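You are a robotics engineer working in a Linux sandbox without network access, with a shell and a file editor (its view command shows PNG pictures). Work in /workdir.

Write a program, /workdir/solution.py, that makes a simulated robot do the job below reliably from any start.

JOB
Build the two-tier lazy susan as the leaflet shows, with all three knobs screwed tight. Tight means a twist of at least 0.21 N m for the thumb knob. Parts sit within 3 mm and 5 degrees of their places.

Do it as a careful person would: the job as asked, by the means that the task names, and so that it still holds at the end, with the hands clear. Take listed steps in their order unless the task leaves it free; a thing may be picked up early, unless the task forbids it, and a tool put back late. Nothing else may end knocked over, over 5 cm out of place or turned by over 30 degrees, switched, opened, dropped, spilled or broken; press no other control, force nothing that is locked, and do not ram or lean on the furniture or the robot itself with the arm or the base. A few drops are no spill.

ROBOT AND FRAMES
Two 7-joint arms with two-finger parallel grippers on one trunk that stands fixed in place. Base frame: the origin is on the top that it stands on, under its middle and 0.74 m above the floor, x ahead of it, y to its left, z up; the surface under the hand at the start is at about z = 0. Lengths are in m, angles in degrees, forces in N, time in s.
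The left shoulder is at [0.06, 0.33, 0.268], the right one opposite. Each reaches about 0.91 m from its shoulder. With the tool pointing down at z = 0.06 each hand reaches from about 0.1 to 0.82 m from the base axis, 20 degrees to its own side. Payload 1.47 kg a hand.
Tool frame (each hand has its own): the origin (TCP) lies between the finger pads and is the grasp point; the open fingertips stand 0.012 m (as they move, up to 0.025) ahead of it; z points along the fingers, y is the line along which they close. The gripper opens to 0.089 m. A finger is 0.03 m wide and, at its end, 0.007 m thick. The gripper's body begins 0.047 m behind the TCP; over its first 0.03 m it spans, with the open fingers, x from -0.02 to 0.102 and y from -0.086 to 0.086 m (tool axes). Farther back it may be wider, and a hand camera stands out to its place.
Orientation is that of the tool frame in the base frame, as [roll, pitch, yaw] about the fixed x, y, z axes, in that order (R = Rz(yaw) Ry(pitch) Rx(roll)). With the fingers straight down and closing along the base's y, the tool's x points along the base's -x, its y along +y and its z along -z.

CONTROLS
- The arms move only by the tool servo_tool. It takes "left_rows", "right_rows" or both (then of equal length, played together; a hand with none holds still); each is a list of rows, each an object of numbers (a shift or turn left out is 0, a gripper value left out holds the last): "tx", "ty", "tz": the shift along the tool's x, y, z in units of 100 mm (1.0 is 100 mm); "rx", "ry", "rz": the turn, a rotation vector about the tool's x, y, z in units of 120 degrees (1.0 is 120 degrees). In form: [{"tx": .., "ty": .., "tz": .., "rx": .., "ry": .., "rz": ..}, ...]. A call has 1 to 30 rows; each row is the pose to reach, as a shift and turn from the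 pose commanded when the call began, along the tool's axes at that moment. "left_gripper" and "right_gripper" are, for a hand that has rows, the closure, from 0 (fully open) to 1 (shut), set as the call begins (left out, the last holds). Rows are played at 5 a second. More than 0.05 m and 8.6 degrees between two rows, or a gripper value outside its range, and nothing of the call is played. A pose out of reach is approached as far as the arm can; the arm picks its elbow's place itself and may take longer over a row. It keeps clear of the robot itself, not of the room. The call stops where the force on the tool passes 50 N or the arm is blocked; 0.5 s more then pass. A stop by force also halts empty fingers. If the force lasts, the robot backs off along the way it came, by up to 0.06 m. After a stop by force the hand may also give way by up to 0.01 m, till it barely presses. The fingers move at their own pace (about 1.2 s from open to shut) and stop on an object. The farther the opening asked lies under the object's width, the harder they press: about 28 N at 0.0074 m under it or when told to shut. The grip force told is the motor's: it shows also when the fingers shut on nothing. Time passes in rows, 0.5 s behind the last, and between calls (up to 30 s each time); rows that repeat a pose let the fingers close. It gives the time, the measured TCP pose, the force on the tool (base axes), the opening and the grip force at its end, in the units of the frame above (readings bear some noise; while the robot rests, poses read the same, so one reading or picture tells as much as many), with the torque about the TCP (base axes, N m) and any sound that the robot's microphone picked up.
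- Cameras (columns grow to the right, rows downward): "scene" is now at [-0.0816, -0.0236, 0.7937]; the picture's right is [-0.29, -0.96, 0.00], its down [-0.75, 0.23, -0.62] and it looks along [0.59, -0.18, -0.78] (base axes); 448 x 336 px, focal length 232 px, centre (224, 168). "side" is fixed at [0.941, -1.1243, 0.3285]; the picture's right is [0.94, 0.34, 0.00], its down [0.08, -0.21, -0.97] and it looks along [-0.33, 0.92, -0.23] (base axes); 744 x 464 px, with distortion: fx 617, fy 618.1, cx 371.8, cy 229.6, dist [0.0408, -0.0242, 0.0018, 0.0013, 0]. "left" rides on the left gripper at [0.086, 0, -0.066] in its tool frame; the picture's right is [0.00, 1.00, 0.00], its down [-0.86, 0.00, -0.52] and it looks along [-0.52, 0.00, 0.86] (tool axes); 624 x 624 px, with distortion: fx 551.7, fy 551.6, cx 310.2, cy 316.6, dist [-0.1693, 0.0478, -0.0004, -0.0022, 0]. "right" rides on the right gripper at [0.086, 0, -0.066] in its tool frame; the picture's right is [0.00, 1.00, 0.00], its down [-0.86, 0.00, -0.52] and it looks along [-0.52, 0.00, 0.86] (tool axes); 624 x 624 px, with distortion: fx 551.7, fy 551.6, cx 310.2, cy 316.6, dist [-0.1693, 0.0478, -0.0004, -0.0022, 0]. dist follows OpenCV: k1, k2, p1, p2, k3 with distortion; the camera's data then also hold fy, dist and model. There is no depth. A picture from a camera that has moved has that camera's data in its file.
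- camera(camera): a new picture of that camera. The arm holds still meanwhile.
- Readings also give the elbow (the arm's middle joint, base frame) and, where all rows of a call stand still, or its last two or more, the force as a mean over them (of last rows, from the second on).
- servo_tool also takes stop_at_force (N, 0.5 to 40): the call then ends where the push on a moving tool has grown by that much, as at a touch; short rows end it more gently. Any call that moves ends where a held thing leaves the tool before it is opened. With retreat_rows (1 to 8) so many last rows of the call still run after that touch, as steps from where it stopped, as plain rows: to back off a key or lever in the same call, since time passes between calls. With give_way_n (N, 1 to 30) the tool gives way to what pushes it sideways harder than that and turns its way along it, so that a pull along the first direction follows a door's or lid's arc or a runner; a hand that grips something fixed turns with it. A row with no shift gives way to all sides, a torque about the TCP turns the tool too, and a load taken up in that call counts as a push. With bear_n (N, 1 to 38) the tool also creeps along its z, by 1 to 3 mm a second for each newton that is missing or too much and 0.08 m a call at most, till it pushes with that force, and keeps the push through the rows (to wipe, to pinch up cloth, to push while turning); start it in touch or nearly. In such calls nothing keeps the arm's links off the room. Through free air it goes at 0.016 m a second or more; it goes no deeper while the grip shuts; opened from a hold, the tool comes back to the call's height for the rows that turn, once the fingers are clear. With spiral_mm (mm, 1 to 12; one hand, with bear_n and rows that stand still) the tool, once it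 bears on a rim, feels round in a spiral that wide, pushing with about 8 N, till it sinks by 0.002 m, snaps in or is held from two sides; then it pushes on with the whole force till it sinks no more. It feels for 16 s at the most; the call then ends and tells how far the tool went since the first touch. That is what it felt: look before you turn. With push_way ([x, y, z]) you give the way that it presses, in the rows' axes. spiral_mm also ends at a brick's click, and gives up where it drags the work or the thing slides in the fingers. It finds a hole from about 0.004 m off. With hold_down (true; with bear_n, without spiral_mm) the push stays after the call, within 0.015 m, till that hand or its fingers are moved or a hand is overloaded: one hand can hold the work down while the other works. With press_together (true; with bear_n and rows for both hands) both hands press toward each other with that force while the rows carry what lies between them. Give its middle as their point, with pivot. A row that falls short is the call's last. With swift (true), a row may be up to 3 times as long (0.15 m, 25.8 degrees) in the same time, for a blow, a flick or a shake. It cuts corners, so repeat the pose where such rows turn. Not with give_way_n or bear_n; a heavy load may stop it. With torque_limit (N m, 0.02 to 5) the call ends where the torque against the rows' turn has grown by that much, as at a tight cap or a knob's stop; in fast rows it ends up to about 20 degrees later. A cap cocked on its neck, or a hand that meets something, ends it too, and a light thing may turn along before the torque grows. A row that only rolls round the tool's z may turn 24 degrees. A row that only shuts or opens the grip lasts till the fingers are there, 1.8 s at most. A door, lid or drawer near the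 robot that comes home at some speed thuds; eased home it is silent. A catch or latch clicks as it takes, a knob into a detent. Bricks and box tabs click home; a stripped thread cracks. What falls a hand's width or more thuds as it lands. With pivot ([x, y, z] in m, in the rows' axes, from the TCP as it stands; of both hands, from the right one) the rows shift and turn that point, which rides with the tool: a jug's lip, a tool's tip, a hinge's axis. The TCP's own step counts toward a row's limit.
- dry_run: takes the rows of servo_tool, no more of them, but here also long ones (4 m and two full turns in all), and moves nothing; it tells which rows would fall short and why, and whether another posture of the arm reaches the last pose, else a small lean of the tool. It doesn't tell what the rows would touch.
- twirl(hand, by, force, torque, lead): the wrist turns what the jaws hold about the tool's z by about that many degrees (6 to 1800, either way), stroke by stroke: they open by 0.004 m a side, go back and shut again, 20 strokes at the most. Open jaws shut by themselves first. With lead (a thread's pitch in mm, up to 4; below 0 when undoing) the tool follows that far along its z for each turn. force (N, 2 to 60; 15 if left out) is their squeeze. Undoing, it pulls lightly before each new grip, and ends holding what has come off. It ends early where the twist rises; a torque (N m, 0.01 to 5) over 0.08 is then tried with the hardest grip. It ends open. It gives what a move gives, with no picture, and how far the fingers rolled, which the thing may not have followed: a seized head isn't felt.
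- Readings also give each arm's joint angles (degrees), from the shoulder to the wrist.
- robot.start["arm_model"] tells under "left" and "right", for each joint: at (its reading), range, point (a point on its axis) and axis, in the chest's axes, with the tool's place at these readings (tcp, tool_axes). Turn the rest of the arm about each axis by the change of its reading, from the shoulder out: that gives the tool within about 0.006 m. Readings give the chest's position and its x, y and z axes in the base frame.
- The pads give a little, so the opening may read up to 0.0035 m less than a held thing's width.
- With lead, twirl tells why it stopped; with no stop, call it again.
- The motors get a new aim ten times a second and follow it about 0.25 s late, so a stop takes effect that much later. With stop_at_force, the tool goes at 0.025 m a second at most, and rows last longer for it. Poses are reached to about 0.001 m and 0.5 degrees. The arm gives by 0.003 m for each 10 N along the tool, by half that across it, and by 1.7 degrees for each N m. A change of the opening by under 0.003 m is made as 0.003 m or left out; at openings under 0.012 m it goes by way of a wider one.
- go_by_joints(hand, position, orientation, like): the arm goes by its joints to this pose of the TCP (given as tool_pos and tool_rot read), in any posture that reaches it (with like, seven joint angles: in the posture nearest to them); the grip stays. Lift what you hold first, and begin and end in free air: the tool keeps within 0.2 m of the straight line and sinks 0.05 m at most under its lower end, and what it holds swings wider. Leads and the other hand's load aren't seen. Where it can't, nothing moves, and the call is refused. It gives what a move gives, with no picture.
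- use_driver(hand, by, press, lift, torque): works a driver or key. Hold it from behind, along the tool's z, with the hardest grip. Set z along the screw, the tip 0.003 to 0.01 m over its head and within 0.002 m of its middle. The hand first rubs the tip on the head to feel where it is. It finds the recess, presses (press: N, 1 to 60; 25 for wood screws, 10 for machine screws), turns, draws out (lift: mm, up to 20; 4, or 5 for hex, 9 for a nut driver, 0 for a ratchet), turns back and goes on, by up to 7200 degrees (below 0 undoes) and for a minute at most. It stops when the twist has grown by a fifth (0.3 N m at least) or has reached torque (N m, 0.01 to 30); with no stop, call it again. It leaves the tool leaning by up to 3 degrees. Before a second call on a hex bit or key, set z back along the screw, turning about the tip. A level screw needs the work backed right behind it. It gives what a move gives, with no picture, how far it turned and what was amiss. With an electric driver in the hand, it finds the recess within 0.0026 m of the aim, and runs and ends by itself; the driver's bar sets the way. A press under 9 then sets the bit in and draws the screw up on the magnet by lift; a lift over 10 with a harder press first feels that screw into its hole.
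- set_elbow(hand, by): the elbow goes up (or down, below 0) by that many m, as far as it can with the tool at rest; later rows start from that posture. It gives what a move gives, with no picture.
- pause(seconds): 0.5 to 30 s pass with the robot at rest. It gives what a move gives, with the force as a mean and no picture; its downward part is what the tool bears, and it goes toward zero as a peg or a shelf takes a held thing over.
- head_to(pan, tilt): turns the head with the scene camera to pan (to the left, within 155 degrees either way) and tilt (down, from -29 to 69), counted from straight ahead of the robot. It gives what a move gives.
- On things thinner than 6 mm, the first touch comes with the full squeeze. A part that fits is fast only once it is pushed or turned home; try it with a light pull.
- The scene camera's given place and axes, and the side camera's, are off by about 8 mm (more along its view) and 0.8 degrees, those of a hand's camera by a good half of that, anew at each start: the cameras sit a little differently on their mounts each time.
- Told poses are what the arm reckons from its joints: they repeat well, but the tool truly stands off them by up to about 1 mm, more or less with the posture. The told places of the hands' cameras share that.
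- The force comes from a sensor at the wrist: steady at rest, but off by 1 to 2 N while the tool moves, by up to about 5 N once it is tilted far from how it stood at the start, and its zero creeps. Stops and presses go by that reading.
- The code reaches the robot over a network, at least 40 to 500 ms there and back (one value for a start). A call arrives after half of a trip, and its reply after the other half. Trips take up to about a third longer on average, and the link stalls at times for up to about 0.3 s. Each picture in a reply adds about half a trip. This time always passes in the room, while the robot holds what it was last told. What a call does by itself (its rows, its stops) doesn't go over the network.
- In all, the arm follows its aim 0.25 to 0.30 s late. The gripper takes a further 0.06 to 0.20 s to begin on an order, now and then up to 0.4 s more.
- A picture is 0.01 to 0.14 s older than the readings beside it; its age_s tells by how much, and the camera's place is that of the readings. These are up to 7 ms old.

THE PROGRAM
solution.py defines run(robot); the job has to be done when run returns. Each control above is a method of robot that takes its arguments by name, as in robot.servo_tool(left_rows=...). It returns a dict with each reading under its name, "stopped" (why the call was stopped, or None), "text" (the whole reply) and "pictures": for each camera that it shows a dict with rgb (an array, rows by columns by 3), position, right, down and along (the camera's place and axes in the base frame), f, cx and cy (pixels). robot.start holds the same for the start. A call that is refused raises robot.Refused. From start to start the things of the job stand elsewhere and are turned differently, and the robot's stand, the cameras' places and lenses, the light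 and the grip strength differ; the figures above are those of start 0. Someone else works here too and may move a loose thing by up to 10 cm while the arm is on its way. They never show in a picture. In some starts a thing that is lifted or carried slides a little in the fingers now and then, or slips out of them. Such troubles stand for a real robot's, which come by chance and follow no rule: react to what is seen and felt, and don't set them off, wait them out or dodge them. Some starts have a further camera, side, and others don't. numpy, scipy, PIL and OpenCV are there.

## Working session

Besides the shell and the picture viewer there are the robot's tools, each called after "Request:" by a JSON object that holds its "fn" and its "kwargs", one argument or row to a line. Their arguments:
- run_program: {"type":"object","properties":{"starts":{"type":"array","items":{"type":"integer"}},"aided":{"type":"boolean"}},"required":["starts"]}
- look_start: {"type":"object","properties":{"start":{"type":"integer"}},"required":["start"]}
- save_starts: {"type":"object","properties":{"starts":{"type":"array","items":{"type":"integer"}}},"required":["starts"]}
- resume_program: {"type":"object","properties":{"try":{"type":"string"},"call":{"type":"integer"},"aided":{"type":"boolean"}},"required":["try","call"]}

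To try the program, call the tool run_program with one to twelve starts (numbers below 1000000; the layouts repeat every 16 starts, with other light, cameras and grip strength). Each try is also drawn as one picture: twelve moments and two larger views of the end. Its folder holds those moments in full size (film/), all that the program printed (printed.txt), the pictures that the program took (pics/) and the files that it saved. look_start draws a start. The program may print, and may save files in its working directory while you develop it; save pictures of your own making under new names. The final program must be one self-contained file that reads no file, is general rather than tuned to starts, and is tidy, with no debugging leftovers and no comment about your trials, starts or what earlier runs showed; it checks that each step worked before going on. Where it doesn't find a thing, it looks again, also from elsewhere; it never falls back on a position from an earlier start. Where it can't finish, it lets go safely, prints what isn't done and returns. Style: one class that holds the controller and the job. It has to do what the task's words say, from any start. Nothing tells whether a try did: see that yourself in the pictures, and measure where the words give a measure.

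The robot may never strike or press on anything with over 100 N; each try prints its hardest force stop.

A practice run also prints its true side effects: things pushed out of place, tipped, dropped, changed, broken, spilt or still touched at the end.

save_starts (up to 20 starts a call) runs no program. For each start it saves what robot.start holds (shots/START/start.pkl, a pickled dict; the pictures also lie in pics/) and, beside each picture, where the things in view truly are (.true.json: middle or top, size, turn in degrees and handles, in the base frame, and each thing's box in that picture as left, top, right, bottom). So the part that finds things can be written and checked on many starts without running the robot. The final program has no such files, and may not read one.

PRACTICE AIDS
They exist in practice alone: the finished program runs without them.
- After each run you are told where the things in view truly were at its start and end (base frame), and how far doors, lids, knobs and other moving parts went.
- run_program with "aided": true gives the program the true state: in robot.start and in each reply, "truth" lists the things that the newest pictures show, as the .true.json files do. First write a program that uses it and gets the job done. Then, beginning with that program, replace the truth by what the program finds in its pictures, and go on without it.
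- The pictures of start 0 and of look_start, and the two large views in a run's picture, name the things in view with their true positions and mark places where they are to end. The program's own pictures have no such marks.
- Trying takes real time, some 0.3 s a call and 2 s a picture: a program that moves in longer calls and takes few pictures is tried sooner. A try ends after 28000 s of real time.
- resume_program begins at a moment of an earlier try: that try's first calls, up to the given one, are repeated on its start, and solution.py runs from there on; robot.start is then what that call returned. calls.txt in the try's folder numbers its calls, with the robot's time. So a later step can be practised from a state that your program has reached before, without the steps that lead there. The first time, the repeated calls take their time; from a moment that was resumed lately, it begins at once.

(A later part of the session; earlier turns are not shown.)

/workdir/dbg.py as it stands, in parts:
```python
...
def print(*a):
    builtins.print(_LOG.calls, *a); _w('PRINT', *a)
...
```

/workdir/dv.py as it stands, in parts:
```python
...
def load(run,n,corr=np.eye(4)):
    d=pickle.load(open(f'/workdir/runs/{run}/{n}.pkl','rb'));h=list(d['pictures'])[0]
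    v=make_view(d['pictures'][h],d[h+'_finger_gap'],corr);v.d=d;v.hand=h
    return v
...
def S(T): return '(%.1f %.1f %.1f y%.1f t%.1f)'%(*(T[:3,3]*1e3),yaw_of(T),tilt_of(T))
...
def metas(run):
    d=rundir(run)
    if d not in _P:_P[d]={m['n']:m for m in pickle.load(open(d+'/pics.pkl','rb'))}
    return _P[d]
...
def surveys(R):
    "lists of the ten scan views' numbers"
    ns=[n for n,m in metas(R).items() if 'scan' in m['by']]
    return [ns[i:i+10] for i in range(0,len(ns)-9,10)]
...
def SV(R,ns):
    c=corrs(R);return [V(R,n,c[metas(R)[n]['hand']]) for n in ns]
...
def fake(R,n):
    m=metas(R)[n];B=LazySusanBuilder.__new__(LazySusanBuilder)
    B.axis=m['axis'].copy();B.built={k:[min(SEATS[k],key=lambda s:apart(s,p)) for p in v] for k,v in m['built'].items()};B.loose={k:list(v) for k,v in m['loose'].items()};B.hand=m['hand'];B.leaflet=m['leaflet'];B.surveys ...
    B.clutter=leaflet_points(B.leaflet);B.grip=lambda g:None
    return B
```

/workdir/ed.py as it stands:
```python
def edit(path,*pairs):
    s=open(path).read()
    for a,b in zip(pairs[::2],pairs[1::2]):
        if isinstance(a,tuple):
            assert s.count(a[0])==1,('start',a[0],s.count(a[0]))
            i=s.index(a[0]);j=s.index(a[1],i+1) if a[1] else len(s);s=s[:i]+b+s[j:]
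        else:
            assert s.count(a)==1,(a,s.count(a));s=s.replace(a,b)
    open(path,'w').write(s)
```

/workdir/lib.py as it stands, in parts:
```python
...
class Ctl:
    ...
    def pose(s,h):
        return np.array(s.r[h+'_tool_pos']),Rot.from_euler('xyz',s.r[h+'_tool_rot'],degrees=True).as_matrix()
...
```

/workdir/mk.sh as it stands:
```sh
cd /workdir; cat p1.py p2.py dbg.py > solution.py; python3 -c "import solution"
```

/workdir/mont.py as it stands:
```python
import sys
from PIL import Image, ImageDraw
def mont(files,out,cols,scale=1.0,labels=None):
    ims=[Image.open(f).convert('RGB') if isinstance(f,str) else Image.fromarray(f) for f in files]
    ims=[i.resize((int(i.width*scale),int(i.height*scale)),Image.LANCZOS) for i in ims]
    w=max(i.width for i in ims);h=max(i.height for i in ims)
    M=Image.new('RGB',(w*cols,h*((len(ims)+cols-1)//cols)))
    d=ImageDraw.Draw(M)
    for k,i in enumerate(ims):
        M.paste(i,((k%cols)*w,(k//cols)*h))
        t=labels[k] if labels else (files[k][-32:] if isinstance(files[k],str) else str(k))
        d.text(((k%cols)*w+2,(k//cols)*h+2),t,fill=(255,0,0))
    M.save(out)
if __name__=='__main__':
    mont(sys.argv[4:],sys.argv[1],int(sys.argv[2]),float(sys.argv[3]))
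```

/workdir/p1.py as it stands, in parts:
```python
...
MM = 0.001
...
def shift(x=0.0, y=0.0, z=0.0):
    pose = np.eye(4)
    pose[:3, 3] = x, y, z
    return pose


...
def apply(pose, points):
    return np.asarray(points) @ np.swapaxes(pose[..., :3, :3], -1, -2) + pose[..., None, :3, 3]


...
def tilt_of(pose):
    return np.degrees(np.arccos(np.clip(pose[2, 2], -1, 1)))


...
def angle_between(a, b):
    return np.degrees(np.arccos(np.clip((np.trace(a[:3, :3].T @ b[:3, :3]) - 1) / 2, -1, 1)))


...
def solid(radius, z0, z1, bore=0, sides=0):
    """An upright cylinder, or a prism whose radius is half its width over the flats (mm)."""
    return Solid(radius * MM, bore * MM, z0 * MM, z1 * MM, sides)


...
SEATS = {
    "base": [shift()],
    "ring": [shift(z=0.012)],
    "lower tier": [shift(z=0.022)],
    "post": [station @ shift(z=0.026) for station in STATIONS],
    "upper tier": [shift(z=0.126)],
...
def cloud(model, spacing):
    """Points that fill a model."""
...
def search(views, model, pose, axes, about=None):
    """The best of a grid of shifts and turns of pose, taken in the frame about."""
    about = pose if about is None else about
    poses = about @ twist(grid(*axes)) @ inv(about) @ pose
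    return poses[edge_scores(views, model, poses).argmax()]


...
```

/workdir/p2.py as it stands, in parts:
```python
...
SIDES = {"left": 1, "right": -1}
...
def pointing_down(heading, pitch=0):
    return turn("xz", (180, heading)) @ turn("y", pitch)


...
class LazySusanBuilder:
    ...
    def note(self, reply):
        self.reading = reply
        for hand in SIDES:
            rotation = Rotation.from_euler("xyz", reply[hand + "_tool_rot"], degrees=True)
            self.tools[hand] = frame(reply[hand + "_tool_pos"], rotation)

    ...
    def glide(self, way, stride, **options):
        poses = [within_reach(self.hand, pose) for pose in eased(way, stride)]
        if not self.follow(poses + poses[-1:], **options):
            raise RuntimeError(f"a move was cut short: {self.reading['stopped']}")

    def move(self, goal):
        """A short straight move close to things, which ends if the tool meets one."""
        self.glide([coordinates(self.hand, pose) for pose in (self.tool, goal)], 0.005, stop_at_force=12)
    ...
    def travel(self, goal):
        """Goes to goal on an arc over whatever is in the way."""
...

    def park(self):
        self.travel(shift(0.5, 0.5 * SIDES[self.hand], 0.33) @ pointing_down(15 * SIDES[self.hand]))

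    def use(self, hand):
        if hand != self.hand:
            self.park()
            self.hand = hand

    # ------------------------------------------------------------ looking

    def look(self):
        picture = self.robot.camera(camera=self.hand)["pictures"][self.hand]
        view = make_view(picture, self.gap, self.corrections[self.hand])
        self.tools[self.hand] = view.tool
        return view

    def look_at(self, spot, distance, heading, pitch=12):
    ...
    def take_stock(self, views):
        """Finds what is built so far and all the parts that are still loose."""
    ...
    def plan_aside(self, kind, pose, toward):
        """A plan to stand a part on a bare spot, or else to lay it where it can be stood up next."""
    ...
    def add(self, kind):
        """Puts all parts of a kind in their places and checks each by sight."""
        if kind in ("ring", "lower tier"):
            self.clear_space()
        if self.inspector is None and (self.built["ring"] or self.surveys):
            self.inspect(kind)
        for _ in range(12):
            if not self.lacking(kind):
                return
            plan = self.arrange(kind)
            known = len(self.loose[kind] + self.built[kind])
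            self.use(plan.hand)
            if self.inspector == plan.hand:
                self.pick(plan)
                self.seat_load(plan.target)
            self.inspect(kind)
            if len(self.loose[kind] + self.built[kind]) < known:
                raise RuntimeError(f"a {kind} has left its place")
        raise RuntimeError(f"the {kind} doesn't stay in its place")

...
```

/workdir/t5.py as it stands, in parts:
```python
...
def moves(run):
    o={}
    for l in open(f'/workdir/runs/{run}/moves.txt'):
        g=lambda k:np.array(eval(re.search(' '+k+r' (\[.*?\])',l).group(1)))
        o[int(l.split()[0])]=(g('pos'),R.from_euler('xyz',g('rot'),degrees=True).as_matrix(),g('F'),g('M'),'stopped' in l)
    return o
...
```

```bash
cd /workdir && grep -c "out of reach" runs/01[12]*/moves.txt | tr '\n' ' '; grep -h "out of reach" runs/01[12]*/moves.txt | sed 's/ rot .* gf//' | cut -c1-330 | head -8; cat > t17.py <<'E'
import re,sys,glob,numpy as np
for f in sorted(glob.glob('/workdir/runs/%s/moves.txt'%sys.argv[1])):
    J={'l':[],'r':[]};P={'l':[],'r':[]}
    for l in list(open(f))[4:]:
        w=l.split();j=eval(re.search(r' j (\[.*?\])',l).group(1));J[w[3]].append(j)
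        p=eval(re.search(r' pos (\[.*?\])',l).group(1))
        if abs(abs(p[1])-.5)<.004 and abs(p[0]-.5)<.004 and not 'gripper' in l: P[w[3]].append('%d/%d/%d'%tuple(j[:3]))
    for h in J: print(f.split('/')[-2][9:],h,np.min(J[h],0),np.max(J[h],0),'park',*P[h][:7])
E
python3 t17.py '01[12]*' | sed 's/  */ /g'; python3 - <<'E'
import pickle
d=pickle.load(open('/workdir/shots/0/start.pkl','rb'));m=d['arm_model']['right']
for j in (m['joints'] if 'joints' in m else m): print(j)
print(m.keys())
E
```

```text
runs/011_start2/moves.txt:0 runs/012_start0/moves.txt:0 runs/012_start1/moves.txt:2 runs/012_start10/moves.txt:0 runs/012_start3/moves.txt:0 runs/012_start4/moves.txt:0 runs/012_start7/moves.txt:0  456 1057.6 servo r n23  pos [0.5132, 0.117, 0.2873] 0.1 j [175, -57, -92, 73, -53, 86, -13]  {'right hand out of reach, approached as far as the arm can': 'row 19 (row 19: joint 1 at its end (1 is at the shoulder); short by 0.028 m and 4.0 degrees)', 'stops so far': '1, the hardest at 57 N'}
 458 1059.5 servo r n17  pos [0.5141, 0.117, 0.2875] 0.0 j [175, -58, -90, 73, -55, 87, -11]  {'right hand out of reach, approached as far as the arm can': 'row 2 (row 2: joint 1 at its end (1 is at the shoulder); short by 0.007 m and 4.0 degrees)', 'stops so far': '1, the hardest at 57 N'}
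2 l [-58 -35 -35 62 -29 33 -89] [ 41 48 73 137 25 90 88] park -4/-2/-17 -22/-1/0 -58/-2/35 -42/-2/20 -32/-2/11 -40/-2/18 -25/-2/4
2 r [ -10 -38 -155 66 -42 37 -89] [175 50 22 134 44 90 86] park -4/-1/-17 16/-2/-36 -6/-2/-15 24/-2/-44 64/-11/-79 66/21/-100 108/2/-130
0 l [-49 -28 -30 55 -41 34 -88] [ 39 59 62 143 16 90 87] park -10/-1/-11 -40/-2/19 -20/-2/-1 -16/-2/-5 -5/-2/-16 -18/-2/-4 -49/-1/28
0 r [ -39 -29 -77 51 -29 35 -154] [ 68 57 60 141 76 111 89] park -6/-1/-16 32/-3/-52 -37/-1/16 -26/-2/4 -23/-2/2 4/-2/-25 19/-2/-39
1 l [ -21 -61 -154 51 -51 29 -89] [176 64 28 141 50 90 88] park -2/-2/-19 -18/-2/-3 3/-2/-24 21/-3/-41 117/2/-139 60/-8/-77 113/3/-135
1 r [ -13 -73 -147 45 -66 37 -79] [175 55 29 134 44 101 88] park -1/-2/-20 -5/-1/-16 -9/-2/-12 5/-2/-26 28/-2/-49 76/-29/-79 86/-52/-69
10 l [-127 -35 -40 66 -53 29 -84] [ 39 58 152 154 31 91 82] park 1/-2/-21 -19/-1/-2 -56/-1/35 -102/33/103 -100/37/104 -118/10/103 -105/29/102
10 r [-30 -41 -86 63 -39 28 -79] [118 58 46 153 20 93 87] park -25/-1/4 9/-2/-30 -26/-2/4 -6/-2/-15 -4/-2/-17 39/-3/-58 64/-10/-78
3 l [-101 -29 -36 67 -36 32 -143] [ 46 54 104 148 16 91 139] park -2/-1/-19 -32/-2/11 -22/-2/1 -22/-2/0 -5/-1/-15 2/-1/-23
3 r [ -8 -43 -78 54 -40 35 -87] [ 88 57 21 142 28 119 88] park -8/-1/-12 22/-2/-43 1/-2/-21 20/-2/-41 33/-3/-52 75/-28/-78
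4 l [-38 -28 -35 68 -27 37 -86] [ 28 46 51 146 15 90 87] park -3/-1/-18 -20/-2/-1 -16/-2/-5 -7/-2/-14 -17/-2/-4 -38/-1/16
4 r [ -2 -72 -123 64 -66 36 -87] [176 56 16 138 25 101 88] park -2/-1/-18 34/-2/-54 56/-5/-74 70/-19/-80 82/-43/-74 87/-53/-70
7 l [-161 -49 -28 54 -62 37 -144] [ 19 71 151 154 67 114 142] park -8/-2/-13 -64/-2/42 -54/-2/33 -52/-2/31 -59/-2/37 -112/-19/79 -105/29/102
7 r [-38 -48 -53 52 -28 26 -68] [ 65 57 62 160 23 90 84] park -4/-2/-16 19/-2/-39 -28/-1/6 -38/-2/16 -26/-2/4 -20/-2/-2 -30/-2/8
at
range
point
axis
slides
tcp
tool_axes
dict_keys(['at', 'range', 'point', 'axis', 'slides', 'tcp', 'tool_axes'])
```

```bash
cd /workdir && cat > e.py <<'E'
from ed import edit
edit('p2.py',
('    def park(','    # ------------------------------------------------------------ looking'),'''    def park(self):
        """Takes the hand out of the way, and the arm back to its best posture."""
        side = SIDES[self.hand]
        spot = [0.54, 0.5 * side, 0.32]
        self.travel(shift(*spot) @ pointing_down(15 * side))
        with suppress(self.robot.Refused):
            self.note(self.robot.go_by_joints(hand=self.hand, position=spot, orientation=[180, 0, 15 * side],
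                                              like=[-20, 6, 0, 95, 0, 79, 0]))

    def use(self, hand):
        if hand != self.hand or abs(self.reading[hand + "_joint angles"][2]) > 55:
            self.park()
        self.hand = hand

''',
'''            raise RuntimeError(f"a move was cut short: {self.reading['stopped']}")
''','''            raise RuntimeError(f"a move was cut short: {self.reading['stopped']}")
        if norm((self.tool - poses[-1])[:3, 3]) > 0.005 or angle_between(self.tool, poses[-1]) > 3:
            raise RuntimeError("the arm fell short of its aim")
''',
'''(self.built["ring"] or self.surveys):
''','''(self.built["ring"] or self.surveys):
            self.use("left" if self.axis[1, 3] > -0.1 * SIDES[self.hand] else "right")
''')
E
python3 e.py; cat > t18.py <<'E'
from dv import *
for R,si,kind in (('012_start7',0,'knob'),('012_start4',2,'post'),('012_start4',2,'knob'),('012_start0',4,'knob')):
    ss=surveys(R);first=min(n for n,m in metas(R).items() if m['axis'] is not None);B=fake(R,first)
    B.table=Delaunay([pose[:2,3] for poses in [[B.axis],*B.loose.values()] for pose in poses])
    B.clutter=np.vstack([B.clutter]+[apply(pose,cloud([solid(12,0,12,sides=4)],4*MM)) for pose in B.loose['post']])
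    if si: B.built=fake(R,ss[si][0]).built
    t0=time.time();B.take_stock(SV(R,ss[si]));print(R,'%.0fs'%(time.time()-t0),S(B.axis),[S(p) for p in B.loose[kind]])
    if kind=='knob':
        for k in ('ring','lower tier','post','upper tier'): B.built[k]=SEATS[k];B.loose[k]=[]
    B.loose[kind]=[p for p in B.loose[kind] if tilt_of(p)>20]
    for p in list(B.loose[kind]):
        for step in range(3):
            t0=time.time()
            try: pl=B.plan_aside(kind,p,shift(.5,p[1,3]))
            except RuntimeError as e: print('  ',e,'%.0fs'%(time.time()-t0));break
            print('  %.0fs'%(time.time()-t0),pl.hand,'%.1f'%pl.cost,S(p@pl.grasp),'->',S(pl.target),S(pl.target@pl.grasp))
            B.loose[kind]=[q for q in B.loose[kind] if q is not p]+[pl.target];p=pl.target
            if tilt_of(p)<5: break
E
time python3 t18.py
```

```text
012_start7 31s (414.6 -44.6 1.7 y0.0 t0.0) ['(598.7 291.2 9.8 y0.0 t0.0)', '(537.3 70.4 2.1 y0.0 t0.0)', '(667.6 362.0 29.9 y180.0 t180.0)']
  1s left 7.6 (671.6 376.8 42.1 y75.0 t142.0) -> (472.7 312.7 22.1 y30.0 t90.0) (470.0 325.3 37.0 y-41.7 t126.5)
  0s left 7.7 (494.4 283.1 37.4 y101.7 t126.5) -> (480.0 300.0 9.0 y-105.0 t0.0) (495.8 300.0 45.5 y-0.0 t142.0)
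012_start4 34s (551.3 -52.9 -0.3 y-0.0 t0.0) ['(635.6 -283.8 11.0 y7.5 t8.9)', '(618.4 -326.6 6.7 y40.3 t85.9)']
  0s right 9.3 (601.0 -248.6 34.4 y-87.7 t131.7) -> (540.0 -330.0 9.0 y-180.0 t0.0) (562.1 -330.0 90.6 y-0.0 t142.0)
012_start4 33s (551.3 -52.9 -0.3 y-0.0 t0.0) ['(646.4 310.6 8.5 y0.0 t0.0)', '(637.3 375.3 8.7 y0.0 t0.0)', '(602.7 106.8 12.3 y-60.6 t78.1)']
  0s left 5.9 (615.5 90.7 34.1 y115.1 t164.2) -> (522.7 142.7 22.1 y-120.0 t90.0) (504.1 158.7 39.2 y-28.7 t164.2)
  0s right 8.0 (493.1 164.4 37.4 y-11.7 t126.5) -> (510.0 150.0 9.0 y-30.0 t0.0) (498.9 161.1 45.5 y135.0 t142.0)
012_start0 6s (540.0 -164.7 -0.3 y-0.0 t0.0) ['(510.4 -247.2 146.6 y-142.1 t93.5)', '(491.0 -199.3 161.7 y180.0 t180.0)']
   no hand can take hold of the knob 4s
  3s right 8.6 (501.9 -188.4 173.9 y45.0 t142.0) -> (607.4 -407.3 22.1 y-30.0 t90.0) (616.9 -398.7 37.0 y-101.7 t126.5)
  0s right 7.3 (592.6 -440.9 37.4 y41.7 t126.5) -> (510.0 -420.0 9.0 y-150.0 t0.0) (525.2 -424.1 45.5 y-15.0 t142.0)
real	1m52.693s
user	1m51.090s
sys	0m1.681s
```

```bash
cd /workdir && sh mk.sh && wc -l p1.py p2.py dbg.py solution.py
```

```text
   595 p1.py
   919 p2.py
    76 dbg.py
  1590 solution.py
  3180 total
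```

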